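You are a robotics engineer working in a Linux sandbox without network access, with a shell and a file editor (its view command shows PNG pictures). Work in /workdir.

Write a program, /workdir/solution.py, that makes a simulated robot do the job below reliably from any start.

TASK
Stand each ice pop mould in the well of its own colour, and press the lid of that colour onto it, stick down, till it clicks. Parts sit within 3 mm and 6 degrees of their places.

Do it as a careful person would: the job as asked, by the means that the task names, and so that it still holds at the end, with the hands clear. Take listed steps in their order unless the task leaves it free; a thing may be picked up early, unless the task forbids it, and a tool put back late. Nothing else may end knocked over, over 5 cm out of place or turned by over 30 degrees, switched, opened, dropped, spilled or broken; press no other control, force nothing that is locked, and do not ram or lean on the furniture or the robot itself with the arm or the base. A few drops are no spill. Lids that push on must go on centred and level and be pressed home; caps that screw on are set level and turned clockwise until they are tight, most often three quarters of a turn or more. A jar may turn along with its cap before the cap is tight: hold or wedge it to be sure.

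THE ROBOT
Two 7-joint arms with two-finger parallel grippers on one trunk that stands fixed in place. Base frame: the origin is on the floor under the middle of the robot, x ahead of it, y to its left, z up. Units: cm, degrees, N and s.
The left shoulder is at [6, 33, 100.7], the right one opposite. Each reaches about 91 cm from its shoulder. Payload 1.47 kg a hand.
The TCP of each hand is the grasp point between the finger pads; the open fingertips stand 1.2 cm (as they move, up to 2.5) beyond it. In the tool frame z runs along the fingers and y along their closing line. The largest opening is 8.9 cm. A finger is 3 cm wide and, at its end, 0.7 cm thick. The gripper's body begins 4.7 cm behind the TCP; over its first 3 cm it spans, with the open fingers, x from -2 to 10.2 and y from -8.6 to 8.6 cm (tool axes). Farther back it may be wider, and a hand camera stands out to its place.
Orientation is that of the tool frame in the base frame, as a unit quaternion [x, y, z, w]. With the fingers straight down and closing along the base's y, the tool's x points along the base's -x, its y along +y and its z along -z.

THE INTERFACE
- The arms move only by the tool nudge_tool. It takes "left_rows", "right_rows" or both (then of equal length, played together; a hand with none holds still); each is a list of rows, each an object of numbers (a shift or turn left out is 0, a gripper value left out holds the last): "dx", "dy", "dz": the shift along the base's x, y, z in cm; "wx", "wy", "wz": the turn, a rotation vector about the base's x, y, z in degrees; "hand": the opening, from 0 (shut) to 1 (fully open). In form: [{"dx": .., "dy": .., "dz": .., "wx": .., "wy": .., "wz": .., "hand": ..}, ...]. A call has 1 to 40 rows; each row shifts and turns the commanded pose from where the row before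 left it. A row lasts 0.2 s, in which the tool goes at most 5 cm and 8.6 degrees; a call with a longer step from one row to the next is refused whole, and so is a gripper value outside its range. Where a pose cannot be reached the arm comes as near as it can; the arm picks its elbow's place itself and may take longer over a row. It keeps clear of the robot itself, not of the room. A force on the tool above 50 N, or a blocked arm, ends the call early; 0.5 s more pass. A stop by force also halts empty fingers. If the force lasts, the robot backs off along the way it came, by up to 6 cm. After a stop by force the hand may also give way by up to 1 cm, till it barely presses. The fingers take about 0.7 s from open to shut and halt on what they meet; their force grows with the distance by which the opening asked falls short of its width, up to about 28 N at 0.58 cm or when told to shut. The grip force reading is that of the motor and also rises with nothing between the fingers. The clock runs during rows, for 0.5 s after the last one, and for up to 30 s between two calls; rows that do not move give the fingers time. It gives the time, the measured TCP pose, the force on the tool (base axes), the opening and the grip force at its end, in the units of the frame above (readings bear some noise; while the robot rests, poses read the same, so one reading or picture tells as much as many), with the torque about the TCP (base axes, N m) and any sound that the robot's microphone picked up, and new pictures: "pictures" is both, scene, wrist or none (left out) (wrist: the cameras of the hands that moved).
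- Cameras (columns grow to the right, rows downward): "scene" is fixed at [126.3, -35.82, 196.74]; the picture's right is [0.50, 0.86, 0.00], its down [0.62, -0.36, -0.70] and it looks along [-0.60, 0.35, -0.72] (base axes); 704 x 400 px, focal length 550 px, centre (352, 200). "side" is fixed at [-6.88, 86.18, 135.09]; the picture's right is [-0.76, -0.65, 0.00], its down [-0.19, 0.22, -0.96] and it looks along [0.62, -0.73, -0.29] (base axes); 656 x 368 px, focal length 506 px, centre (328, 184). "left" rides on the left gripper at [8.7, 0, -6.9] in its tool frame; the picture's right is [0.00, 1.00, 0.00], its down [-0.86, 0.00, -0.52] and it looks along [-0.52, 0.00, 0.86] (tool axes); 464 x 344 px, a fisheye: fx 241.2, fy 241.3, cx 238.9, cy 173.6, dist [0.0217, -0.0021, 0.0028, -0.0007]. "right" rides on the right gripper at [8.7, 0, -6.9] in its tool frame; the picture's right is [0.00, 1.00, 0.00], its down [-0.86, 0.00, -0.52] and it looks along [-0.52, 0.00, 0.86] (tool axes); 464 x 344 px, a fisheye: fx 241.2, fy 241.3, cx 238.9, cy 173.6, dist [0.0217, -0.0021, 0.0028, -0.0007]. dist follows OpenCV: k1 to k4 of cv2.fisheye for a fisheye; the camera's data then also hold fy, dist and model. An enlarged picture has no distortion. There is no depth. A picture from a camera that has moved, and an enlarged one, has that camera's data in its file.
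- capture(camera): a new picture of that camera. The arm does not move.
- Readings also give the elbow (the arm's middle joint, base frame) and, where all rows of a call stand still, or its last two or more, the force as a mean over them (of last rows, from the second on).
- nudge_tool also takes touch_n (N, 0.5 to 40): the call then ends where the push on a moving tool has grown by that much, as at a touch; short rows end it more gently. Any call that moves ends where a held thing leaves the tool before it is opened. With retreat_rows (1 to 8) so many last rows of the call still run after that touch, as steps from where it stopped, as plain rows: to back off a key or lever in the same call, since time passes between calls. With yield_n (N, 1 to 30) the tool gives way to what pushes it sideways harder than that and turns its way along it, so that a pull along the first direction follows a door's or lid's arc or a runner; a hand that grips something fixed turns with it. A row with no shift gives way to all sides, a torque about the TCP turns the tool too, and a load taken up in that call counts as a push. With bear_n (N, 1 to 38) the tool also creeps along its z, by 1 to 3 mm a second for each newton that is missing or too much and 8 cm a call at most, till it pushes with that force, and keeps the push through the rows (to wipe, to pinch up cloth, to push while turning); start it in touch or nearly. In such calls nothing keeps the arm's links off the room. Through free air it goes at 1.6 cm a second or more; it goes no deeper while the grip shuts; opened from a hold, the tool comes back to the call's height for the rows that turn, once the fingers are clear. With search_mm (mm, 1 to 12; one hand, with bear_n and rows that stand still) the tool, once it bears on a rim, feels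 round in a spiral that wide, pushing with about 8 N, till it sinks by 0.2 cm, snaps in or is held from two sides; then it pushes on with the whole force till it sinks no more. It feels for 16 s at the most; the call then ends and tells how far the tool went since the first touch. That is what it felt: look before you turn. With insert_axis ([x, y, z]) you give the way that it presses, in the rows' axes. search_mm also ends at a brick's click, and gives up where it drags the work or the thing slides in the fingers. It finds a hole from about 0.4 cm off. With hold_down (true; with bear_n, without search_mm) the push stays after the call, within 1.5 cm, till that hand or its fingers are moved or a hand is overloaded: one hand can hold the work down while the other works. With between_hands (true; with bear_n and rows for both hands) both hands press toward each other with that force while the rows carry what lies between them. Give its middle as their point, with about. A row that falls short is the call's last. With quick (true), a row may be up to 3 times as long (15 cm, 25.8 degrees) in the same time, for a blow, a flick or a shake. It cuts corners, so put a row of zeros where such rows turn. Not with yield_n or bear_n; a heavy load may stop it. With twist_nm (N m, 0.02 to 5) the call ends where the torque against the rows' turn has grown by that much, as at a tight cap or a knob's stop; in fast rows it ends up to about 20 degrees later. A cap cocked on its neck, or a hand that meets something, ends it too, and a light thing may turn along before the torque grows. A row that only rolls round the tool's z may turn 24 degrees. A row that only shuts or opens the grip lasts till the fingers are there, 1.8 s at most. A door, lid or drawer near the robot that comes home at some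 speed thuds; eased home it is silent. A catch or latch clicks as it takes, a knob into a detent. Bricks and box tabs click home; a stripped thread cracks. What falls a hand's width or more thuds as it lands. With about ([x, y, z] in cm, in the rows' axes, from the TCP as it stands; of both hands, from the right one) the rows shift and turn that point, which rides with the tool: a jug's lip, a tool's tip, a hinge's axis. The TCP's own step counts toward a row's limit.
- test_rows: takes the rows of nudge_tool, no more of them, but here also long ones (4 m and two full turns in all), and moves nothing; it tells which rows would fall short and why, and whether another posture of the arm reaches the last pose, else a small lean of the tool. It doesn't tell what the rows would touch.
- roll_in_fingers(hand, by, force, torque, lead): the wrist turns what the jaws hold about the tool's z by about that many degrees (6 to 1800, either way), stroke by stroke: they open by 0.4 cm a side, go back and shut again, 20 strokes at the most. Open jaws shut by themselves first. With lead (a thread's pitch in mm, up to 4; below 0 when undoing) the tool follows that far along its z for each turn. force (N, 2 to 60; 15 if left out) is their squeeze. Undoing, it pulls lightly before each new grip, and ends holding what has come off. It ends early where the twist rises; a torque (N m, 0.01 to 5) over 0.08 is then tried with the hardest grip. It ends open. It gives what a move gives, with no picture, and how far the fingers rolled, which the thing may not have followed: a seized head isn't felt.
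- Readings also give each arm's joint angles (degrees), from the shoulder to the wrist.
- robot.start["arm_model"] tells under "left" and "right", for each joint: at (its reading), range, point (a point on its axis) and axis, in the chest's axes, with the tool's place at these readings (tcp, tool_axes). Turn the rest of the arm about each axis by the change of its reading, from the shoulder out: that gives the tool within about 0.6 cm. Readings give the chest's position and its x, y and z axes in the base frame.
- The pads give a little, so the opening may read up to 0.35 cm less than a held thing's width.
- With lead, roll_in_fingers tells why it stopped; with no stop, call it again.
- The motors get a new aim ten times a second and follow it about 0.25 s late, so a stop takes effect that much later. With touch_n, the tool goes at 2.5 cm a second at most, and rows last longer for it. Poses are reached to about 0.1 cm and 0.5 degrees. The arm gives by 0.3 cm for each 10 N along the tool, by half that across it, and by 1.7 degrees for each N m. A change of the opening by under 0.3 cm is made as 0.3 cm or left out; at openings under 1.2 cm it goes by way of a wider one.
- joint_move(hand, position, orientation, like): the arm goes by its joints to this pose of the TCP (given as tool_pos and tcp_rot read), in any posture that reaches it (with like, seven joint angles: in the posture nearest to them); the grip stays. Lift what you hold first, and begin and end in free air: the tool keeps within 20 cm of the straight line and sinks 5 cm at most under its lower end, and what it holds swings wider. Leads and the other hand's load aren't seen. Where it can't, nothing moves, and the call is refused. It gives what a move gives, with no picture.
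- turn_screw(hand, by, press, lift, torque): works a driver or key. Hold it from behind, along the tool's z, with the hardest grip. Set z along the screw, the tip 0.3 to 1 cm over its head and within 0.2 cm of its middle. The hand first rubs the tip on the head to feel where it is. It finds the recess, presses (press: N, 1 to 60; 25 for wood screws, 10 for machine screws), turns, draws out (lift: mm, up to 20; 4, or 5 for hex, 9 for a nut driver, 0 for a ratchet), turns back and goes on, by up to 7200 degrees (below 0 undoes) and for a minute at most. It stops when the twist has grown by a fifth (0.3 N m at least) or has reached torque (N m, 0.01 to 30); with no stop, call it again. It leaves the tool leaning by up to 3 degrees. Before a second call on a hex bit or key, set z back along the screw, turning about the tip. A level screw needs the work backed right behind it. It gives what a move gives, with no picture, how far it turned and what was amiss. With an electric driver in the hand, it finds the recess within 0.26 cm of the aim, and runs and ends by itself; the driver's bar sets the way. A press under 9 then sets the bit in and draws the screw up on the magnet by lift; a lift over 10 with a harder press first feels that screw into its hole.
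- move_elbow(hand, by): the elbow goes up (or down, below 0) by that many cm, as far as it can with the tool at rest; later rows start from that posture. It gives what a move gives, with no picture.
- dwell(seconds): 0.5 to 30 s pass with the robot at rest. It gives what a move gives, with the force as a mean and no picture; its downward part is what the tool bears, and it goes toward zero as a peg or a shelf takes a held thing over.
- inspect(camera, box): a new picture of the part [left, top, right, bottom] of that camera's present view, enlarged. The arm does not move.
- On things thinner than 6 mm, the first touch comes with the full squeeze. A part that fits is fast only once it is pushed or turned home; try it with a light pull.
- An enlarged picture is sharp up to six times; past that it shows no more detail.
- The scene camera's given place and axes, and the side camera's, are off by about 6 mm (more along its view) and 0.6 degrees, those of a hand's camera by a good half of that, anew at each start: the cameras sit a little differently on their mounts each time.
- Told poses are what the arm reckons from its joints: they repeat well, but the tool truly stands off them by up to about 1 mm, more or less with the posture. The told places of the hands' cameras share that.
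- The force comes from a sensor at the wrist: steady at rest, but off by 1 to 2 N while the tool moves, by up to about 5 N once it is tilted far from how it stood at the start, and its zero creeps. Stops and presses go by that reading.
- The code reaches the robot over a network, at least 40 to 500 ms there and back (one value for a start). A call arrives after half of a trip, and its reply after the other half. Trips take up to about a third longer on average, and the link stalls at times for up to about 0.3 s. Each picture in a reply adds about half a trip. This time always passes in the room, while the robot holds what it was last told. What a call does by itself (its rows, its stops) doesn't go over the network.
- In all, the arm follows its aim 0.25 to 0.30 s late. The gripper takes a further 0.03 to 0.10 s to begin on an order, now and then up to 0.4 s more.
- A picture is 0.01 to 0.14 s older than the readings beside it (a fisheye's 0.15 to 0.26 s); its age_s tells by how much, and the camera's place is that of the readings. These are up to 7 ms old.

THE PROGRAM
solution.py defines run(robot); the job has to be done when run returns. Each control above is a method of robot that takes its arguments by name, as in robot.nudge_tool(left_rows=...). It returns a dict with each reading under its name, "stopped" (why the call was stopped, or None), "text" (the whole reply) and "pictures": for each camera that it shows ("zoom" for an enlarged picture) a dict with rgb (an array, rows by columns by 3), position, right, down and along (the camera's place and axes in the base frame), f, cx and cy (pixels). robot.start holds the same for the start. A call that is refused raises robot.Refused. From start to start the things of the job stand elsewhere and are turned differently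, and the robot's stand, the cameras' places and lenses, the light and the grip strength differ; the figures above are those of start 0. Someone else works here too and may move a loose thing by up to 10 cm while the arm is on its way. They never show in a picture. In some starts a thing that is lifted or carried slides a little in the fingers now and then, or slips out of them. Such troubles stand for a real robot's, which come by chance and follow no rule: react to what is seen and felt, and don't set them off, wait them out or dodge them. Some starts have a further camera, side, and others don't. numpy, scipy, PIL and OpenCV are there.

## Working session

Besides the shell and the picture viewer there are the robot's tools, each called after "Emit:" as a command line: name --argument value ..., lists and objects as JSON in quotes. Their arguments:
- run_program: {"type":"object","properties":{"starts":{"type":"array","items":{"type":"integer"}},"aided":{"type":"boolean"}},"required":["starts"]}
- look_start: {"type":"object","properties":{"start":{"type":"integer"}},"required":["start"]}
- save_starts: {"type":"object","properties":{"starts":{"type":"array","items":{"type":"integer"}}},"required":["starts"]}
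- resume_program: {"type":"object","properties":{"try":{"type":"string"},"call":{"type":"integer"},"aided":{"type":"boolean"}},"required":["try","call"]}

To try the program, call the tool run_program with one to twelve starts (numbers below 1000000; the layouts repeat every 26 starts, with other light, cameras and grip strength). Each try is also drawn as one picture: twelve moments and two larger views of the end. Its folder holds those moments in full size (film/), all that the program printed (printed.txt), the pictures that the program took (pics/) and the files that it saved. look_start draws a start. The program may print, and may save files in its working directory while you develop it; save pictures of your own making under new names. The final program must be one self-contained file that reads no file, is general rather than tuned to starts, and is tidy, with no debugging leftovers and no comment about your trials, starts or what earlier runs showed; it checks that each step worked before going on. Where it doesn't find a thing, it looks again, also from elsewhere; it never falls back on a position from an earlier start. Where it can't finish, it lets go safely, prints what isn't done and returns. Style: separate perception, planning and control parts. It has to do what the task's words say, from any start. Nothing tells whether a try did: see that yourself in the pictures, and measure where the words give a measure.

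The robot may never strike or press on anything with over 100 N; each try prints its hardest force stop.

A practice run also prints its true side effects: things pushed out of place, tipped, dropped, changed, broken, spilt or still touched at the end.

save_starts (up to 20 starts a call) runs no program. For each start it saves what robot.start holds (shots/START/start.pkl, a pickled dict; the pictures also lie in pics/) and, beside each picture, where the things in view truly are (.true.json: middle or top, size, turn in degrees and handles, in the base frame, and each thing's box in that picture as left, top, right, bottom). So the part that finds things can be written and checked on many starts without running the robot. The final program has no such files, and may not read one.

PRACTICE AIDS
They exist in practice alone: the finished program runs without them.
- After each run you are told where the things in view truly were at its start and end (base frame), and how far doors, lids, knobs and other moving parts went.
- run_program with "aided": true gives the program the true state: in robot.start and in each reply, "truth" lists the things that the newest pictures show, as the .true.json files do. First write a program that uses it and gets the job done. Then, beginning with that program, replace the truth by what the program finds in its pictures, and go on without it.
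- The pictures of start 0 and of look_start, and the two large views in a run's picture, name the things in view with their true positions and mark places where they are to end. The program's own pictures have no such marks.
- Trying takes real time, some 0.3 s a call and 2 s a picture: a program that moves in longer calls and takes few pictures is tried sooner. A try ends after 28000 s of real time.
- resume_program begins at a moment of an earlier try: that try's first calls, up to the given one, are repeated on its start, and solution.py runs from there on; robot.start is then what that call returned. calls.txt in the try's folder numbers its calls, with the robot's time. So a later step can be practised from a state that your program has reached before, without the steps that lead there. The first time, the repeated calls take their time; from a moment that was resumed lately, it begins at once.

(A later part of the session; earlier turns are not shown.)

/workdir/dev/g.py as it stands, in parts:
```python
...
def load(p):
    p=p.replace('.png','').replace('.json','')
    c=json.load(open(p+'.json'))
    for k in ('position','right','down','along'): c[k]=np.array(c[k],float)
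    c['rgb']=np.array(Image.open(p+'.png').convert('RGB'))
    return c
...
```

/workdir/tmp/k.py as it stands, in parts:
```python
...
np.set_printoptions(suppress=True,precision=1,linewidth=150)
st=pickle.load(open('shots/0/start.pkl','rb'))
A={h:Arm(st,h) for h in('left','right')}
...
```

```bash
cd /workdir; cat src/a_geometry.py
```

```text
"""Stand five ice pop moulds in their wells and press their lids on.

The lids stand on their handles, so each is taken by its stick with one hand and
passed to the other, which holds the handle and brings it stick down.

Units are cm, degrees and N. Poses are 4 x 4 matrices in the robot's base frame.
"""
import itertools
import time

import cv2
import numpy as np
from scipy.spatial.transform import Rotation


# =============================================================================
# Geometry
# =============================================================================

def shift(x=0.0, y=0.0, z=0.0):
    pose = np.eye(4)
    pose[:3, 3] = x, y, z
    return pose


def turn(x=0.0, y=0.0, z=0.0):
    """Pose turned by a rotation vector."""
    pose = np.eye(4)
    pose[:3, :3] = cv2.Rodrigues(np.radians([x, y, z]))[0]
    return pose


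def nudged(pose, step):
    """The pose shifted by step[:3] and turned by step[3:], in its own axes."""
    return pose @ shift(*step[:3]) @ turn(*step[3:])


def inverse(pose):
    result = np.eye(4)
    result[:3, :3] = pose[:3, :3].T
    result[:3, 3] = -pose[:3, :3].T @ pose[:3, 3]
    return result


def apply(pose, points):
    return np.asarray(points, float) @ pose[:3, :3].T + pose[:3, 3]


def step_between(start, end):
    """Shift and rotation vector from one pose to another, in the base's axes."""
    rotation = Rotation.from_matrix(end[:3, :3] @ start[:3, :3].T)
    return np.r_[end[:3, 3] - start[:3, 3], rotation.as_rotvec(degrees=True)]


def gap_between(start, end):
    """Distance and angle between two poses."""
    step = step_between(start, end)
    return np.linalg.norm(step[:3]), np.linalg.norm(step[3:])


def heading(pose):
    return np.degrees(np.arctan2(pose[1, 0], pose[0, 0]))


def wrapped(angle, period=360.0):
    return (angle + period / 2) % period - period / 2


def unit(vectors):
    return vectors / np.maximum(np.linalg.norm(vectors, axis=-1, keepdims=True), 1e-9)


class Solid:
    """Convex body between two rounded rectangles (half length, half width, radius, z).

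    `mouth` is the outline of an opening in its upper face.
    """
    ANGLES = np.concatenate([np.linspace(0, 90, 7) + 90 * k for k in range(4)])
    COUNT = len(ANGLES)

    def __init__(self, lower, upper, mouth=None):
        self.lower, self.upper = self.ring(*lower), self.ring(*upper)
        self.mouth = None if mouth is None else self.ring(*mouth, upper[3])
        self.corners = np.r_[self.lower, self.upper]
        self.centre = self.corners.mean(0)
        self.radius = np.linalg.norm(self.corners - self.centre, axis=1).max()
        around = np.roll(self.lower + self.upper, -1, 0) - self.lower - self.upper
        sides = unit(np.cross(around, self.upper - self.lower))
        self.normals = np.r_[sides, [[0, 0, -1], [0, 0, 1]]]
        self.offsets = np.r_[(sides * self.lower).sum(1), -lower[3], upper[3]]

    @classmethod
    def ring(cls, length, width, radius, z):
        angles = np.radians(cls.ANGLES)
        x = np.repeat([1, -1, -1, 1], cls.COUNT // 4) * (length - radius)
        y = np.repeat([1, 1, -1, -1], cls.COUNT // 4) * (width - radius)
        return np.c_[x + radius * np.cos(angles), y + radius * np.sin(angles), np.full(cls.COUNT, z)]

    def depth(self, points):
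        """How far the points lie inside the body (below zero: outside)."""
        return (self.offsets - points @ self.normals.T).min(-1)

    def hides(self, points, eye, margin=0.0):
        """Whether the body, grown by the margin, stands between the points and the eye."""
        outside = points @ self.normals.T - self.offsets - margin
        rate = (eye - points) @ self.normals.T
        crossing = -outside / np.where(np.abs(rate) < 1e-9, 1e-9, rate)
        enters = np.where(rate < 0, crossing, -np.inf).max(1)
        leaves = np.where(rate >= 0, crossing, np.inf).min(1)
        return np.maximum(enters, 0.002) < np.minimum(leaves, 1.0)

    def edges(self, eye):
        """Segments (start, end, kind) that show from the eye."""
        facing = self.normals @ eye > self.offsets
        sides, bottom, top = facing[:-2], facing[-2], facing[-1]
        lower_next, upper_next = np.roll(self.lower, -1, 0), np.roll(self.upper, -1, 0)
        groups = [(self.lower, lower_next, sides != bottom, OUTLINE),
                  (self.upper, upper_next, sides != top, OUTLINE),
                  (lower_next, upper_next, sides != np.roll(sides, -1), OUTLINE)]
        if self.mouth is not None and top:
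            groups += [(self.upper, upper_next, sides, RIM),
                       (self.mouth, np.roll(self.mouth, -1, 0), np.ones_like(sides), MOUTH)]
        if bottom:
            groups.append((self.lower, lower_next, sides, CREASE))
        return (np.concatenate([start[shown] for start, _, shown, _ in groups]),
                np.concatenate([end[shown] for _, end, shown, _ in groups]),
                np.concatenate([np.full(shown.sum(), kind) for _, _, shown, kind in groups]))


# Kinds of edges: against the background, outer and inner edge of a rim, between two faces.
OUTLINE, RIM, MOUTH, CREASE = range(4)


def prism(length, width, radius, bottom, top, mouth=None):
    return Solid((length, width, radius, bottom), (length, width, radius, top), mouth)


# =============================================================================
# The parts. Each has x along its length and z from its closed to its open end.
# =============================================================================

COLOURS = ("pink", "blue", "green", "yellow", "red")  # as the wells follow each other
TABLE_HEIGHT = 90.0
PLATE_HEIGHT, WELL_HEIGHT, WELL_PITCH = 0.9, 4.05, 4.4
MOULD_HEIGHT, MOULD_WIDTH = 8.5, 2.74
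HANDLE_WIDTH, CAP_BACK, CAP_LIP, LID_HEIGHT, STICK_WIDTH = 2.1, 3.25, 4.2, 9.75, 0.37

SHAPES = {
    "well": [prism(2.49, 1.595, 1.39, PLATE_HEIGHT, WELL_HEIGHT, (2.33, 1.41, 1.22))],
    "mould": [Solid((1.96, 1.06, 0.79, 0.0), (2.265, 1.37, 1.165, MOULD_HEIGHT), (2.0, 1.1, 0.9))],
    "lid": [prism(2.635, 1.74, 1.555, CAP_BACK, CAP_LIP, (2.42, 1.54, 1.36)),
            prism(0.63, STICK_WIDTH / 2, 0.08, CAP_BACK + 0.3, LID_HEIGHT),
            prism(1.55, 0.8, 0.7, 0.4, CAP_BACK),
            prism(1.86, HANDLE_WIDTH / 2, 0.93, 0.0, 0.4)],
}


class Piece:
    """A coloured part at a pose within a body; a body is a list of pieces."""

    def __init__(self, kind, colour, pose=np.eye(4)):
        self.kind, self.colour, self.pose = kind, colour, pose
        self.solids = SHAPES[kind]

    def moved(self, pose):
        return Piece(self.kind, self.colour, pose @ self.pose)

    def corners(self):
        return apply(self.pose, np.concatenate([solid.corners for solid in self.solids]))


def placed(body, pose):
    return [piece.moved(pose) for piece in body]


def solids_of(pieces):
    return [(solid, piece.pose) for piece in pieces for solid in piece.solids]


def well_pose(colour):
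    """Pose of a well in the rack's frame."""
    return shift(y=(COLOURS.index(colour) - 2) * WELL_PITCH)


WELLS = [Piece("well", colour, well_pose(colour)) for colour in COLOURS]


# =============================================================================
# The hand, in the tool's frame
# =============================================================================

HANDS = ("left", "right")
FULL_OPENING = 8.9
CAMERA = shift(8.7, 0, -6.93) @ turn(y=-31.17) @ turn(z=90)
FINGER_BOXES = 4  # so many of the hand's boxes are the fingers


def finger_reach(opening):
    """How far the fingertips stand beyond the TCP."""
    return 2.45 - 0.09 * (opening / 2 - 0.7) ** 2


def hand_boxes(opening):
    """Boxes (lower corner, upper corner) that hold the hand."""
    y, tip = opening / 2, finger_reach(opening)
    one_side = [((-1.5, y, tip - 4.45), (1.5, y + 0.7, tip)),
                ((-0.8, y, tip - 6.7), (0.8, y + 1.35, tip - 0.35)),
                ((-1.3, y + 0.3, -6.0), (1.3, y + 2.7, tip - 3.7)),
                ((-1.0, y + 2.7, -8.0), (1.0, min(y + 4.75, 8.6), tip - 4.6))]
    boxes = []
    for low, high in one_side:
        boxes += [(low, high), ((low[0], -high[1], low[2]), (high[0], -low[1], high[2]))]
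    return np.array(boxes + [((-2.2, -5.1, -8.0), (2.2, 5.1, -4.7)),     # palm
                             ((-3.9, -5.1, -15.0), (3.9, 5.1, -8.0)),    # body
                             ((-6.0, -1.8, -13.0), (-3.0, 1.8, -7.5)),   # box on its back
                             ((3.5, -0.6, -12.0), (8.0, 0.6, -8.0)),     # camera stalk
                             ((7.2, -1.5, -9.7), (11.2, 1.5, -5.7)),     # camera
                             ((-5.0, -5.0, -30.0), (5.0, 5.0, -15.0))])  # wrist


def hand_screens(tool, opening):
    """The fingers, their links and the palm as (solid, pose), to tell what they hide."""
    screens = []
    for low, high in hand_boxes(opening)[:2 * FINGER_BOXES + 1]:
        (x, y, _), (length, width, _) = (low + high) / 2, (high - low) / 2
        screens.append((prism(length, width, 0.05, low[2], high[2]), tool @ shift(x, y)))
    return screens
```

```bash
cd /workdir; cat src/b_views.py; cat src/c_fit.py
```

```text
# =============================================================================
# Perception: pictures
# =============================================================================

WOOD, PALE, UNKNOWN = 5, 6, 7  # labels of pixels that have none of the parts' colours


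def label_colours(rgb):
    """For each pixel the index of its part colour, or WOOD, PALE or UNKNOWN (dark)."""
    smooth = cv2.GaussianBlur(rgb.astype(np.float32) / 255, (0, 0), 0.7)
    hue, strength, value = cv2.split(cv2.cvtColor(smooth, cv2.COLOR_RGB2HSV))
    hue = np.where(hue > 290, hue - 360, hue)
    red = (hue > -4) & (hue < 16) & (strength > 0.55)
    tests = [(hue < 9) & (hue > -45) & (strength > 0.2) & ~red,
             (hue > 195) & (hue < 255) & (strength > 0.27),
             (hue > 66) & (hue < 160) & (strength > 0.3),
             (hue > 33) & (hue < 62) & (strength > np.clip(0.62 - (hue - 36) * 0.016, 0.42, 0.68)),
             red]
    labels = np.where(strength < 0.22, PALE, WOOD).astype(np.uint8)
    labels[value < 0.22] = UNKNOWN
    for index, test in enumerate(tests):
        labels[test & (value > 0.13)] = index
    return labels


def camera_pose(picture):
    axes = np.array([picture["right"], picture["down"], picture["along"]], float).T
    pose = shift(*picture["position"])
    pose[:3, :3] = Rotation.from_matrix(axes).as_matrix()
    return pose


class View:
    """A picture with its camera.

    `mount` corrects the camera's told pose; `screens` are parts of the robot in its way.
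    """

    def __init__(self, picture, mount=np.eye(4), screens=()):
        self.rgb = np.asarray(picture["rgb"])
        self.size = np.array(self.rgb.shape[1::-1])
        self.told = camera_pose(picture)
        self.pose = self.told @ mount
        self.focal = np.array([picture["f"], picture.get("fy", picture["f"])], float)
        self.centre = np.array([picture["cx"], picture["cy"]], float) - 0.5
        self.fisheye = picture["dist"] if picture.get("model") == "fisheye" else None
        self.labels = label_colours(self.rgb)
        self.smooth = cv2.GaussianBlur(self.rgb.astype(np.float32), (0, 0), 0.8)
        self.screens = list(screens)

    @property
    def eye(self):
        return self.pose[:3, 3]

    def project(self, points, pose=None):
        local = apply(inverse(self.pose if pose is None else pose), points)
        if self.fisheye is None:
            flat = local[..., :2] / np.maximum(local[..., 2:], 0.1)
        else:
            radius = np.maximum(np.linalg.norm(local[..., :2], axis=-1, keepdims=True), 1e-9)
            angle = np.arctan2(radius, local[..., 2:])
            bend = 1 + sum(k * angle ** (2 * n + 2) for n, k in enumerate(self.fisheye))
            flat = local[..., :2] / radius * angle * bend
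        return flat * self.focal + self.centre

    def contains(self, pixels, border=0.0):
        return ((pixels >= border) & (pixels <= self.size - 1 - border)).all(-1)

    def pixels_per_cm(self, points):
        return self.focal[0] / np.linalg.norm(points - self.eye, axis=-1)

    def outlines(self, solids):
        """The convex outline of each (solid, pose), in eighths of a pixel."""
        pixels = self.project(np.array([apply(pose, solid.corners) for solid, pose in solids]))
        return [cv2.convexHull(corners) for corners in np.round(8 * np.clip(pixels, -4000, 4000)).astype(np.int32)]

    def silhouette(self, solids, grow=0):
        """Mask of the pixels that the (solid, pose) cover."""
        mask = np.zeros(self.labels.shape, np.uint8)
        for outline in self.outlines(solids) if solids else ():
            cv2.fillConvexPoly(mask, outline, 1, shift=3)
        return cv2.dilate(mask, np.ones((2 * grow + 1, 2 * grow + 1), np.uint8)) > 0


# =============================================================================
# Perception: finding a body by its silhouette
# =============================================================================

class Search:
    """Finds bodies in some views; the pixels of the `known` pieces count for nothing."""
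    CELL = 0.5
    XS, YS, ZS = np.arange(36, 92, CELL), np.arange(-62, 56, CELL), np.arange(0.5, 13, 1.0)

    def __init__(self, views, known=()):
        self.views = views
        self.labels = [np.where(view.silhouette(view.screens), UNKNOWN, view.labels) for view in views]
        self.cells = None
        self.explain(known)

    def explain(self, pieces):
        for view, labels in zip(self.views, self.labels):
            for piece in pieces:
                grow = min(int(0.25 * view.pixels_per_cm(piece.pose[:3, 3])), 20)
                covered = view.silhouette(solids_of([piece]), grow)
                labels[covered & (labels == COLOURS.index(piece.colour))] = UNKNOWN

    @staticmethod
    def votes(piece):
        """What each label says for the piece being there."""
        votes = np.array([-0.25] * len(COLOURS) + [-1.0, -0.2 if piece.kind == "well" else -0.8, -0.05])
        votes[COLOURS.index(piece.colour)] = 1.0
        return votes.astype(np.float32)

    def cover(self, pieces):
        """Area (cm2) that speaks for the pieces less that against them, and their seen area."""
        score = area = 0.0
        for view, labels in zip(self.views, self.labels):
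            for piece in pieces:
                outlines = view.outlines(solids_of([piece]))
                corners = np.concatenate(outlines)[:, 0] // 8
                low, high = np.maximum(corners.min(0), 0), np.minimum(corners.max(0) + 2, view.size)
                if (high <= low).any():
                    continue
                mask = np.zeros((high - low)[::-1], np.uint8)
                for outline in outlines:
                    cv2.fillConvexPoly(mask, outline - 8 * low.astype(np.int32), 1, shift=3)
                counts = np.bincount(labels[low[1]:high[1], low[0]:high[0]][mask > 0], minlength=UNKNOWN + 1)
                scale = view.pixels_per_cm(piece.pose[:3, 3]) ** -2
                score += scale * counts @ self.votes(piece)
                area += scale * counts[:UNKNOWN].sum()
        return score, area

    def polish(self, body, pose, steps):
        """Take the given steps, and ever smaller ones, while the silhouette fits better."""
        best = self.cover(placed(body, pose))[0]
        for size in (1.0, 0.5, 0.2):
            for _ in range(10):
                before = best
                for step in size * np.r_[steps, -steps]:
                    trial = nudged(pose, step)
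                    score = self.cover(placed(body, trial))[0]
                    if score > best:
                        best, pose = score, trial
                if best == before:
                    break
        return pose

    def candidates(self, body, table, headings, count):
        """The best poses on a grid over the table, judged by points within the body."""
        if self.cells is None:
            grid = np.stack(np.meshgrid(table + self.ZS, self.XS, self.YS, indexing="ij"), -1)[..., [1, 2, 0]]
            pixels = [np.round(view.project(grid)) for view in self.views]
            seen = [view.contains(at) for view, at in zip(self.views, pixels)]
            self.cells = [(inside, at[inside].astype(int).T) for inside, at in zip(seen, pixels)]
        scores = np.zeros((len(headings), len(self.XS), len(self.YS)), np.float32)
        for piece in body:
            field = np.zeros((len(self.ZS), len(self.XS), len(self.YS)), np.float32)
            for labels, (seen, (u, v)) in zip(self.labels, self.cells):
                field[seen] += self.votes(piece)[labels[v, u]]
            points = apply(piece.pose, np.concatenate(
                [solid.centre + share * (solid.corners[3::7] - solid.centre)
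                 for solid in piece.solids for share in (0.4, 0.85)]))
            for score, angle in zip(scores, headings):
                for x, y, z in apply(turn(z=angle), points):
                    layer = field[int(np.clip(z, 0, len(self.ZS) - 1))]
                    score += np.roll(layer, (-round(x / self.CELL), -round(y / self.CELL)), (0, 1))
        poses = []
        for _ in range(count):
            k, i, j = np.unravel_index(scores.argmax(), scores.shape)
            if scores[k, i, j] <= 0:
                break
            poses.append(shift(self.XS[i], self.YS[j], table) @ turn(z=headings[k]))
            scores[:, max(i - 6, 0):i + 7, max(j - 6, 0):j + 7] = 0
        return poses

    def find(self, body, table, rest=np.eye(4), sweep=180):
        """Pose, score and share of agreement of the best match of the body resting as `rest`."""
        resting, best = placed(body, rest), (None, 0.0, 0.0)
        span = max(np.linalg.norm(piece.corners()[:, :2], axis=1).max() for piece in resting)
        steps = np.diag([0.6, 0.6, 0, 0, 0, np.degrees(0.6 / span)])[[0, 1, 5]]
        for pose in self.candidates(resting, table, np.arange(0, sweep, 12.0), 3):
            pose = self.polish(resting, pose, steps[:2])
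            turned = [pose @ turn(z=angle) for angle in np.arange(0, sweep, 20)]
            pose = self.polish(resting, max(turned, key=lambda trial: self.cover(placed(resting, trial))[0]), steps)
            score, area = self.cover(placed(resting, pose))
            if score > best[1]:
                best = pose @ rest, score, score / area
        return best


# =============================================================================
# Perception: measuring a pose from edges
# =============================================================================

def hidden(points, eye, solids, margin):
    """Which of the points the (solid, pose) hide from the eye."""
    result = np.zeros(len(points), bool)
    middle = points.mean(0)
    sight, spread = unit(middle - eye), np.linalg.norm(points - middle, axis=1).max()
    for solid, pose in solids:
        if np.linalg.norm(np.cross(apply(pose, solid.centre) - eye, sight)) < spread + solid.radius + margin:
            local = inverse(pose)
            result |= solid.hides(apply(local, points), apply(local, eye), margin)
    return result


def edge_points(view, piece, scene):
    """Points on the piece's edges that the view should show, their kinds and outward normals."""
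    kin = view.silhouette(solids_of([other for other in scene if other.colour == piece.colour]))
    found = []
    for solid in piece.solids:
        start, end, kinds = solid.edges(apply(inverse(piece.pose), view.eye))
        counts = np.maximum(np.round(np.linalg.norm(end - start, axis=1) / 0.2), 1).astype(int)
        index = np.repeat(np.arange(len(counts)), counts)
        along = np.concatenate([(np.arange(count) + 0.5) / count for count in counts])[:, None]
        local, kinds = start[index] + along * (end - start)[index], kinds[index]
        points = apply(piece.pose, local)
        pixels = view.project(points)
        tangents = unit(view.project(apply(piece.pose, local + 0.01 * unit(end - start)[index])) - pixels)
        normals = tangents[:, ::-1] * [1, -1]
        middles = np.where(kinds[:, None] == OUTLINE, solid.centre, solid.upper.mean(0))
        normals *= np.where(((pixels - view.project(apply(piece.pose, middles))) * normals).sum(1) < 0, -1, 1)[:, None]
        beyond = pixels + normals * np.maximum(0.12 * view.pixels_per_cm(points), 2.0)[:, None]
        others = [(other, pose) for other, pose in solids_of(scene) if not (other is solid and pose is piece.pose)]
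        keep = (view.contains(pixels, 4) & view.contains(beyond)
                & ~hidden(points, view.eye, others, 0.03) & ~hidden(points, view.eye, view.screens, 0.1))
        if piece.kind == "well":
            keep &= local[:, 2] > WELL_HEIGHT - 0.8  # lower down the wall mirrors the white plate
        u, v = np.round(beyond[keep]).astype(int).T
        kinds = np.where((kinds[keep] == OUTLINE) & kin[v, u], CREASE, kinds[keep])
        found.append((points[keep], kinds, normals[keep]))
    return [np.concatenate(column) for column in zip(*found)]


def profiles(image, pixels, normals, offsets):
    """The image along each normal, averaged a little along the edge."""
    total = 0.0
    for across in (-1.5, 0.0, 1.5):
        at = (pixels + across * normals[:, ::-1] * [1, -1])[:, None] + normals[:, None] * offsets[:, None]
        at = at.astype(np.float32)
        total = total + cv2.remap(image, at[..., 0], at[..., 1], cv2.INTER_LINEAR, borderMode=cv2.BORDER_REPLICATE)
    return total / 3


def match_edges(view, piece, scene, reach):
    """Edge points of the piece, with their normals and the pixels where the picture has them.

    Only matched points are returned; the last value is the number that were looked for.
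    """
    points, kinds, normals = edge_points(view, piece, scene)
    if reach > 0.2:  # from afar only the signed edges are safe
        points, normals, kinds = (column[kinds != CREASE] for column in (points, normals, kinds))
    if not len(points):
        return points, normals, normals, 0
    pixels, scale = view.project(points), view.pixels_per_cm(points.mean(0))
    span, lag = max(int(reach * scale), 2), int(np.clip(0.08 * scale, 2, 5))
    offsets = np.arange(-span - lag - 3, span + lag + 4.0)
    member = (view.labels == COLOURS.index(piece.colour)).astype(np.float32)
    colours = profiles(view.smooth, pixels, normals, offsets)
    inside = profiles(member, pixels, normals, offsets)
    light = np.log(colours.max(2) + 20)

    def falls(values):
        sums = np.cumsum(values, 1)
        middle = np.arange(lag + 3, len(offsets) - lag - 3)
        return (sums[:, middle - 1] - sums[:, middle - lag - 1] - sums[:, middle + lag] + sums[:, middle]) / lag

    glow = falls(inside * np.clip(colours.max(2) / 110, 0, 1))
    shade = falls(light) * inside[:, lag + 3:-lag - 3]
    strength = np.choose(kinds[:, None], [glow, 2 * shade + glow, -2 * shade - glow, 1.5 * np.abs(shade)])
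    near = offsets[lag + 3:-lag - 3]
    best = (strength * np.exp(-0.5 * (near / span) ** 2)).argmax(1)
    rows = np.arange(len(points))
    matched = strength[rows, best] > 0.2

    best = best + lag + 3
    contrast = unit(colours[rows, best + lag] - colours[rows, best - lag])
    window = best[:, None] + np.arange(-3, 4)
    slope = ((colours[rows[:, None], window + 1] - colours[rows[:, None], window - 1]) * contrast[:, None]).sum(2)
    weight = np.maximum(slope - 0.5 * slope.max(1, keepdims=True), 0) + 1e-9
    offset = (weight * offsets[window]).sum(1) / weight.sum(1)
    targets = pixels + normals * offset[:, None]
    return points[matched], normals[matched], targets[matched], len(points)


def fit_edges(views, body, others, poses_of, spread, reaches):
    """Find the parameters at which the body's edges lie on those of the pictures.

    `poses_of(parameters)` gives the body's pose and each camera's; `spread` is how far each
    parameter is expected to lie from zero. Returns the parameters and, for each view, the
    share of the edges that fit and their number.
    """
    spread = np.asarray(spread, float)
    values = np.zeros(len(spread))
    for reach in reaches:
        pose, cameras = poses_of(values)
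        pieces, matches = placed(body, pose), []
        for view, camera in zip(views, cameras):
            view.pose = camera
            found = [match_edges(view, piece, pieces + list(others), reach) for piece in pieces]
            points, normals, targets = (np.concatenate([entry[k] for entry in found]) for k in range(3))
            matches.append((apply(inverse(pose), points), normals / view.pixels_per_cm(points)[:, None],
                            targets, sum(entry[3] for entry in found)))

        def misses(trial):
            body_pose, camera_poses = poses_of(trial)
            return [((view.project(apply(body_pose, points), camera) - targets) * normals).sum(1)
                    for view, camera, (points, normals, targets, _) in zip(views, camera_poses, matches)]

        for tolerance in (reach, reach / 2.5, reach / 5):
            miss = np.concatenate(misses(values))
            jacobian = np.array([np.concatenate(misses(values + step)) - miss for step in np.diag(spread * 1e-3)]) * 1e3
            weights = 1 / (1 + (miss / tolerance) ** 2) ** 2 / max(0.08, reach) ** 2
            normal = (jacobian * weights) @ jacobian.T + np.eye(len(values))
            values = values - spread * np.linalg.solve(normal, (jacobian * weights) @ miss + values / spread)
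    counts = [(np.abs(miss) < 0.05).sum() for miss in misses(values)]
    return values, [(count / max(match[3], 1), count) for count, match in zip(counts, matches)]


REACHES = (0.6, 0.5, 0.35, 0.25, 0.16, 0.12, 0.1)


def measure(views, body, pose, spread, others=(), reaches=REACHES):
    """The body's pose near the given one, and the share of its edges that fit (0 if few show)."""
    cameras = [view.pose for view in views]
    values, fits = fit_edges(views, body, others, lambda step: (nudged(pose, step), cameras), spread, reaches)
    return nudged(pose, values), max(share if count >= 25 else 0.0 for share, count in fits)


def calibrate(views, rack, others):
    """A hand camera's mount and the rack's pose, from views of the rack from several sides."""
    def poses_of(values):
        return nudged(rack, values[:6]), [nudged(view.told, values[6:]) for view in views]

    spread = [1.0, 1.0, 0.3, 0.1, 0.1, 4.0] + [0.35] * 3 + [0.4] * 3
    values, fits = fit_edges(views, WELLS, others, poses_of, spread, (0.9, 0.7) + REACHES)
    return nudged(np.eye(4), values[6:]), nudged(rack, values[:6]), min(share for share, _ in fits)
```

```bash
cd /workdir; cat dev/h.py; cat dev/kin.py; cat dev/lib0.py; cat dev/mont.py
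```

```text
import glob,pickle,time,sys
exec(''.join(open(f).read() for f in sorted(glob.glob('/workdir/src/[a-z]_*.py'))))
from PIL import Image
np.set_printoptions(suppress=True,precision=2,linewidth=170)
def overlay(v,pieces,others=(),sc=1.5,reach=.1):
    im=cv2.resize(v.rgb,None,fx=sc,fy=sc,interpolation=cv2.INTER_CUBIC)
    for p in pieces:
        P,k,n=edge_points(v,p,list(pieces)+list(others))
        for q,kk in zip(v.project(P),k): cv2.circle(im,tuple(np.round((q+.5)*sc-.5).astype(int)),1,[(0,255,255),(255,255,255),(255,255,255),(0,255,0)][kk],-1)
    return im
def sheet(ims,cols,out='/workdir/tmp/m.png'):
    h=max(i.shape[0] for i in ims);w=max(i.shape[1] for i in ims)
    W=np.zeros((h*((len(ims)+cols-1)//cols),w*cols,3),np.uint8)
    for k,i in enumerate(ims): W[(k//cols)*h:(k//cols)*h+i.shape[0],(k%cols)*w:(k%cols)*w+i.shape[1]]=i
    Image.fromarray(W).save(out)
def six(T): return np.r_[T[:3,3],Rotation.from_matrix(T[:3,:3]).as_rotvec(degrees=True)]
import numpy as np, pickle
from scipy.spatial.transform import Rotation as Rot
def rod(a,t):
    K=np.array([[0,-a[2],a[1]],[a[2],0,-a[0]],[-a[1],a[0],0]]); return np.eye(3)+np.sin(t)*K+(1-np.cos(t))*K@K
class Arm:
    def __init__(s,start,h):
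        m=start['arm_model'][h]; C=np.array(start['chest axes']).T; o=np.array(start['chest position'])
        s.at=np.array(m['at']); s.lim=np.array(m['range']); s.pt=np.array(m['point'])@C.T+o; s.ax=np.array(m['axis'])@C.T
        s.ax/=np.linalg.norm(s.ax,axis=1)[:,None]
        s.tcp=C@m['tcp']+o; s.R=Rot.from_matrix(C@np.array(m['tool_axes']).T).as_matrix()
    def fk(s,q):
        R=np.eye(3);t=np.zeros(3);pts=[];axs=[]
        for i in range(7):
            pts.append(R@s.pt[i]+t);axs.append(R@s.ax[i])
            Q=rod(s.ax[i],np.radians(q[i]-s.at[i])); t=t+R@(s.pt[i]-Q@s.pt[i]); R=R@Q
        return R@s.tcp+t,R@s.R,np.array(pts),np.array(axs)
    def ik(s,p,R,q0,pref=None,it=60,w=np.array([1,1,1,1,1,1,.3])):
        q=np.array(q0,float); pref=q.copy() if pref is None else np.array(pref,float)
        for k in range(it):
            p1,R1,pts,axs=s.fk(q)
            e=np.r_[(p-p1)/30,Rot.from_matrix(R@R1.T).as_rotvec()]
            J=np.r_[np.cross(axs,p1-pts).T/30,axs.T]
            Ji=J.T@np.linalg.inv(J@J.T+1e-3*np.eye(6))
            dq=Ji@e+(np.eye(7)-np.linalg.pinv(J)@J)@(np.radians(pref-q)*w)*(.5 if k<it-8 else 0)
            dq*=min(1,.3/max(np.abs(dq).max(),1e-9))
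            q=np.clip(q+np.degrees(dq),s.lim[:,0]+2,s.lim[:,1]-2)
        return q,np.linalg.norm(e)*30
import numpy as np, cv2, pickle
from scipy.spatial.transform import Rotation as Rot
DOWN=np.diag([-1.,1,-1])
def rz(a): return Rot.from_euler('z',a,degrees=True).as_matrix()
def ry(a): return Rot.from_euler('y',a,degrees=True).as_matrix()
def rx(a): return Rot.from_euler('x',a,degrees=True).as_matrix()
class Rig:
    def __init__(s,robot): s.r=robot; s.last=dict(robot.start); s.shots=[]
    def upd(s,r): s.last.update({k:v for k,v in r.items() if k!='pictures'}); return r
    def pose(s,h): return np.array(s.last[h+'_tool_pos'],float),Rot.from_quat(s.last[h+'_tcp_rot']).as_matrix()
    def rows(s,h,p,R,hand=None,v=4.,w=7.,n=None):
        p0,R0=s.pose(h)
        d=np.array(p,float)-p0; rv=Rot.from_matrix(R@R0.T).as_rotvec(degrees=True)
        n=n or max(1,int(np.ceil(max(np.linalg.norm(d)/v,np.linalg.norm(rv)/w))))
        row=dict(zip(('dx','dy','dz','wx','wy','wz'),map(float,np.r_[d,rv]/n)))
        if hand is not None: row['hand']=hand
        return [dict(row) for _ in range(n)]
    def go(s,h,p,R,hand=None,v=4.,w=7.,**k):
        rows=s.rows(h,p,R,hand,v,w)
        for i in range(0,len(rows),40):
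            r=s.upd(s.r.nudge_tool(**{h+'_rows':rows[i:i+40]},**k))
        p1,R1=s.pose(h)
        print(h,'go',np.round(p,2),'err',(p1-p).round(2),np.round(Rot.from_matrix(R1@R.T).as_rotvec(degrees=True),2),r['stopped'],s.last[h+'_joint angles'],s.last[h+'_wrist_force'])
        return r
    def grip(s,h,o,n=1):
        r=s.upd(s.r.nudge_tool(**{h+'_rows':[{'hand':o}]*n}))
        print(h,'grip',o,s.last[h+'_opening'],s.last[h+'_grasp_force'],s.last[h+'_wrist_force'],r['stopped'])
        return r
    def campose(s,h):
        p,R=s.pose(h)
        return p+R@np.array([8.7,0,-6.9]),R@np.array([[0,1,0],[-.8556,0,-.5176],[-.5176,0,.8556]]).T
    def px(s,h,P):
        o,C=s.campose(h); q=(np.array(P,float)-o)@C
        uv,_=cv2.fisheye.projectPoints(q.reshape(1,1,3),np.zeros(3),np.zeros(3),np.array([[241.2,0,238.9],[0,241.3,173.6],[0,0,1]]),np.array([0.0217,-0.0021,0.0028,-0.0007]))
        return uv[0,0],np.linalg.norm(q)
    def zoom(s,h,P,rad,tag=''):
        uv,d=s.px(h,P); k=241*rad/d
        box=[int(max(0,uv[0]-k)),int(max(0,uv[1]-k)),int(min(464,uv[0]+k)),int(min(344,uv[1]+k))]
        z=s.r.inspect(camera=h,box=box)['pictures']['zoom']
        s.shots.append(dict(z,hand=h,pose=s.pose(h),tag=tag,box=box)); return z
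    def cap(s,h,tag=''):
        z=s.r.capture(camera=h)['pictures'][h]
        s.shots.append(dict(z,hand=h,pose=s.pose(h) if h in('left','right') else None,tag=tag)); return z
    def save(s,n='shots.pkl'): pickle.dump(s.shots,open(n,'wb'))
    def look(s,h,P,dist,yaw,pitch,**k):
        "camera axis through P; pitch: extra tilt of the tool (positive: more horizontal view)"
        R=rz(yaw)@ry(-pitch)@DOWN
        ax=R@np.array([-.5176,0,.8556])
        p=np.array(P)-ax*dist-R@np.array([8.7,0,-6.9])
        return s.go(h,p,R,**k)
    def jm(s,h,p,R,like):
        t=s.last['time']
        try: r=s.upd(s.r.joint_move(hand=h,position=list(map(float,p)),orientation=list(map(float,Rot.from_matrix(R).as_quat())),like=list(map(float,like))))
        except s.r.Refused as e: print('REFUSED',e); return
        p1,R1=s.pose(h)
        print(h,'jm',np.round(p,2),'err',(p1-p).round(2),np.round(Rot.from_matrix(R1@R.T).as_rotvec(degrees=True),2),r['stopped'],s.last[h+'_joint angles'],s.last[h+'_wrist_force'],'%.1fs'%(s.last['time']-t))
        return r
def side(sg,roll=0):
    x=np.array([0,0,1.]); z=np.array([0,sg,0.]); return np.c_[x,np.cross(z,x),z]@rz(roll)
import sys
from PIL import Image
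def mont(files,out,cols=2,scale=1.0):
    ims=[Image.open(f).convert('RGB') for f in files]
    if scale!=1: ims=[i.resize((int(i.width*scale),int(i.height*scale)),Image.LANCZOS) for i in ims]
    w=max(i.width for i in ims);h=max(i.height for i in ims)
    W=Image.new('RGB',(w*cols,h*((len(ims)+cols-1)//cols)))
    for k,i in enumerate(ims): W.paste(i,((k%cols)*w,(k//cols)*h))
    W.save(out)
if __name__=='__main__':
    mont(sys.argv[4:],sys.argv[1],int(sys.argv[2]),float(sys.argv[3]))
```

```bash
cd /workdir; python dev/mont.py tmp/m.png 2 1.0 start0/pics/000_scene.png start0/pics/000_side.png start0/pics/000_left.png start0/pics/000_right.png; cat solution.py; python - <<'E'
import pickle
s=pickle.load(open('shots/0/start.pkl','rb'))
for k,v in s.items():
    if k!='pictures': print(k,repr(v)[:1800])
for k,v in s['pictures'].items(): print(k,{a:(b if a!='rgb' else b.shape) for a,b in v.items()})
E
```

```text
import numpy as np, cv2, pickle
from scipy.spatial.transform import Rotation as Rot
DOWN=np.diag([-1.,1,-1])
def rz(a): return Rot.from_euler('z',a,degrees=True).as_matrix()
def ry(a): return Rot.from_euler('y',a,degrees=True).as_matrix()
def rx(a): return Rot.from_euler('x',a,degrees=True).as_matrix()
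class Rig:
    def __init__(s,robot): s.r=robot; s.last=dict(robot.start); s.shots=[]
    def upd(s,r): s.last.update({k:v for k,v in r.items() if k!='pictures'}); return r
    def pose(s,h): return np.array(s.last[h+'_tool_pos'],float),Rot.from_quat(s.last[h+'_tcp_rot']).as_matrix()
    def rows(s,h,p,R,hand=None,v=4.,w=7.,n=None):
        p0,R0=s.pose(h)
        d=np.array(p,float)-p0; rv=Rot.from_matrix(R@R0.T).as_rotvec(degrees=True)
        n=n or max(1,int(np.ceil(max(np.linalg.norm(d)/v,np.linalg.norm(rv)/w))))
        row=dict(zip(('dx','dy','dz','wx','wy','wz'),map(float,np.r_[d,rv]/n)))
        if hand is not None: row['hand']=hand
        return [dict(row) for _ in range(n)]
    def go(s,h,p,R,hand=None,v=4.,w=7.,**k):
        rows=s.rows(h,p,R,hand,v,w)
        for i in range(0,len(rows),40):
            r=s.upd(s.r.nudge_tool(**{h+'_rows':rows[i:i+40]},**k))
        p1,R1=s.pose(h)
        print(h,'go',np.round(p,2),'err',(p1-p).round(2),np.round(Rot.from_matrix(R1@R.T).as_rotvec(degrees=True),2),r['stopped'],s.last[h+'_joint angles'],s.last[h+'_wrist_force'])
        return r
    def grip(s,h,o,n=1):
        r=s.upd(s.r.nudge_tool(**{h+'_rows':[{'hand':o}]*n}))
        print(h,'grip',o,s.last[h+'_opening'],s.last[h+'_grasp_force'],s.last[h+'_wrist_force'],r['stopped'])
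        return r
    def campose(s,h):
        p,R=s.pose(h)
        return p+R@np.array([8.7,0,-6.9]),R@np.array([[0,1,0],[-.8556,0,-.5176],[-.5176,0,.8556]]).T
    def px(s,h,P):
        o,C=s.campose(h); q=(np.array(P,float)-o)@C
        uv,_=cv2.fisheye.projectPoints(q.reshape(1,1,3),np.zeros(3),np.zeros(3),np.array([[241.2,0,238.9],[0,241.3,173.6],[0,0,1]]),np.array([0.0217,-0.0021,0.0028,-0.0007]))
        return uv[0,0],np.linalg.norm(q)
    def zoom(s,h,P,rad,tag=''):
        uv,d=s.px(h,P); k=241*rad/d
        box=[int(max(0,uv[0]-k)),int(max(0,uv[1]-k)),int(min(464,uv[0]+k)),int(min(344,uv[1]+k))]
        z=s.r.inspect(camera=h,box=box)['pictures']['zoom']
        s.shots.append(dict(z,hand=h,pose=s.pose(h),tag=tag,box=box)); return z
    def cap(s,h,tag=''):
        z=s.r.capture(camera=h)['pictures'][h]
        s.shots.append(dict(z,hand=h,pose=s.pose(h) if h in('left','right') else None,tag=tag)); return z
    def save(s,n='shots.pkl'): pickle.dump(s.shots,open(n,'wb'))
    def look(s,h,P,dist,yaw,pitch,**k):
        "camera axis through P; pitch: extra tilt of the tool (positive: more horizontal view)"
        R=rz(yaw)@ry(-pitch)@DOWN
        ax=R@np.array([-.5176,0,.8556])
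        p=np.array(P)-ax*dist-R@np.array([8.7,0,-6.9])
        return s.go(h,p,R,**k)
    def jm(s,h,p,R,like):
        t=s.last['time']
        try: r=s.upd(s.r.joint_move(hand=h,position=list(map(float,p)),orientation=list(map(float,Rot.from_matrix(R).as_quat())),like=list(map(float,like))))
        except s.r.Refused as e: print('REFUSED',e); return
        p1,R1=s.pose(h)
        print(h,'jm',np.round(p,2),'err',(p1-p).round(2),np.round(Rot.from_matrix(R1@R.T).as_rotvec(degrees=True),2),r['stopped'],s.last[h+'_joint angles'],s.last[h+'_wrist_force'],'%.1fs'%(s.last['time']-t))
        return r
def side(sg,roll=0):
    x=np.array([0,0,1.]); z=np.array([0,sg,0.]); return np.c_[x,np.cross(z,x),z]@rz(roll)
def run(robot):
    g=Rig(robot)
    def do(tag,**k):
        t=g.last['time']; r=g.upd(robot.nudge_tool(**k)); print(tag,r['left_tool_pos'],r['left_tcp_rot'],r['left_wrist_force'],r['left_opening'],'%.1f'%(r['time']-t),[l for l in r['text'].split('\n') if not any(k in l for k in('left_','right_','chest','time:','joints allow'))])
    print(g.last['left_tool_pos'],g.last['left_tcp_rot'],g.last['left_wrist_force'])
    do('still',left_rows=[{}])
    do('open',left_rows=[{'hand':.35}])
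    do('still',left_rows=[{}])
    do('up',left_rows=[{'dz':3.2}]*2)
    do('still',left_rows=[{}])
    do('up',left_rows=[{'dz':1}]*2)
    print(robot.test_rows(left_rows=[{'dx':30}]))
stopped None
text 'time: 0.0\nleft_tool_pos: [34.34, 61.31, 116.58]\nleft_tcp_rot: [0.0, 1.0, 0.0, 0.0]\nleft_wrist_force: [0.0, 0.0, 0.0]\nleft_wrist_torque: [0.0, 0.0, 0.0]\nleft_opening: 8.88\nleft_grasp_force: 0.1\nleft_joint angles: [-41.4, -12.0, -2.9, 96.8, -0.6, 95.1, 135.7]\nleft_elbow: [5.1, 32.6, 130.42]\nright_tool_pos: [37.49, -11.33, 118.17]\nright_tcp_rot: [0.0, 1.0, 0.0, 0.0]\nright_wrist_force: [0.0, 0.0, 0.0]\nright_wrist_torque: [0.0, 0.0, 0.0]\nright_opening: 8.88\nright_grasp_force: 0.0\nright_joint angles: [55.1, -15.2, -16.3, 96.4, -4.3, 98.2, -141.3]\nright_elbow: [5.58, -36.19, 130.26]\nchest position: [0.0, 0.02, 100.7]\nchest axes: [[1.0, 0.0004, 0.0], [-0.0004, 1.0, 0.0], [0.0, 0.0, 1.0]]'
time 0.0
left_tool_pos [34.34, 61.31, 116.58]
left_tcp_rot [0.0, 1.0, 0.0, 0.0]
left_wrist_force [0.0, 0.0, 0.0]
left_wrist_torque [0.0, 0.0, 0.0]
left_opening 8.88
left_grasp_force 0.1
left_joint angles [-41.4, -12.0, -2.9, 96.8, -0.6, 95.1, 135.7]
left_elbow [5.1, 32.6, 130.42]
right_tool_pos [37.49, -11.33, 118.17]
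right_tcp_rot [0.0, 1.0, 0.0, 0.0]
right_wrist_force [0.0, 0.0, 0.0]
right_wrist_torque [0.0, 0.0, 0.0]
right_opening 8.88
right_grasp_force 0.0
right_joint angles [55.1, -15.2, -16.3, 96.4, -4.3, 98.2, -141.3]
right_elbow [5.58, -36.19, 130.26]
chest position [0.0, 0.02, 100.7]
chest axes [[1.0, 0.0004, 0.0], [-0.0004, 1.0, 0.0], [0.0, 0.0, 1.0]]
arm_model {'left': {'at': [-41.39, -12.04, -2.95, 96.84, -0.62, 95.14, 135.68], 'range': [[-175.0, 175.0], [-116.0, 118.0], [-175.0, 175.0], [-3.0, 181.0], [-175.0, 175.0], [-95.0, 178.0], [-175.0, 175.0]], 'point': [[6.0, 33.0, 0.0], [6.0, 33.0, 0.0], [1.41, 28.96, 28.66], [5.08, 32.55, 29.75], [28.92, 55.96, 40.56], [28.92, 55.96, 40.56], [34.36, 61.27, 30.87]], 'axis': [[0.0, 0.0, -1.0], [-0.6612, 0.7502, 0.0], [0.1565, 0.138, -0.978], [-0.6981, 0.7159, -0.0107], [-0.7124, -0.696, -0.0904], [-0.6988, 0.7153, 0.0001], [-0.0005, -0.0006, 1.0]], 'slides': [False, False, False, False, False, False, False], 'tcp': [34.37, 61.28, 15.89], 'tool_axes': [[-1.0, -0.0002, -0.0005], [-0.0002, 1.0, 0.0006], [0.0005, 0.0006, -1.0]]}, 'right': {'at': [55.11, -15.23, -16.34, 96.41, -4.28, 98.19, -141.33], 'range': [[-175.0, 175.0], [-116.0, 118.0], [-175.0, 175.0], [-3.0, 181.0], [-175.0, 175.0], [-95.0, 178.0], [-175.0, 175.0]], 'point': [[6.0, -33.0, 0.0], [6.0, -33.0, 0.0], [1.6, -39.31, 28.27], [5.59, -36.17, 29.59], [31.55, -16.12, 42.13], [31.55, -16.12, 42.13], [37.48, -11.36, 32.44]], 'axis': [[0.0, 0.0, 1.0], [-0.8202, 0.572, 0.0], [-0.1503, -0.2155, 0.9649], [-0.6318, 0.7716, 0.0739], [0.7725, 0.6188, 0.1428], [-0.6252, 0.7805, 0.0001], [0.0001, 0.0003, -1.0]], 'slides': [False, False, False, False, False, False, False], 'tcp': [37.48, -11.36, 17.46], 'tool_axes': [[-1.0, -0.0005, -0.0001], [-0.0005, 1.0, 0.0003], [0.0001, 0.0003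, -1.0]]}}
scene {'position': array([126.3 , -35.82, 196.74]), 'right': array([0.504 , 0.8637, 0.    ]), 'down': array([ 0.6187, -0.3611, -0.6977]), 'along': array([-0.6026,  0.3517, -0.7164]), 'f': 549.5, 'cx': 352.0, 'cy': 200.0, 'age_s': 0.104, 'rgb': (400, 704, 3)}
right {'position': array([ 28.77, -11.37, 125.09]), 'right': array([-1.e-04,  1.e+00,  1.e-04]), 'down': array([ 0.8556, -0.    ,  0.5175]), 'along': array([ 5.175e-01,  1.000e-04, -8.556e-01]), 'f': 241.2, 'cx': 238.9, 'cy': 173.6, 'fy': 241.3, 'dist': array([ 0.0217, -0.0021,  0.0028, -0.0007]), 'model': 'fisheye', 'age_s': 0.198, 'rgb': (344, 464, 3)}
left {'position': array([ 25.71,  61.35, 123.52]), 'right': array([3.e-04, 1.e+00, 6.e-04]), 'down': array([ 8.554e-01, -6.000e-04,  5.180e-01]), 'along': array([ 5.180e-01,  4.000e-04, -8.554e-01]), 'f': 241.2, 'cx': 238.9, 'cy': 173.6, 'fy': 241.3, 'dist': array([ 0.0217, -0.0021,  0.0028, -0.0007]), 'model': 'fisheye', 'age_s': 0.226, 'rgb': (344, 464, 3)}
side {'position': array([ -6.88,  86.18, 135.09]), 'right': array([-0.763 , -0.6464,  0.    ]), 'down': array([-0.1859,  0.2194, -0.9578]), 'along': array([ 0.6191, -0.7308, -0.2875]), 'f': 505.5, 'cx': 328.0, 'cy': 184.0, 'age_s': 0.059, 'rgb': (368, 656, 3)}
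```

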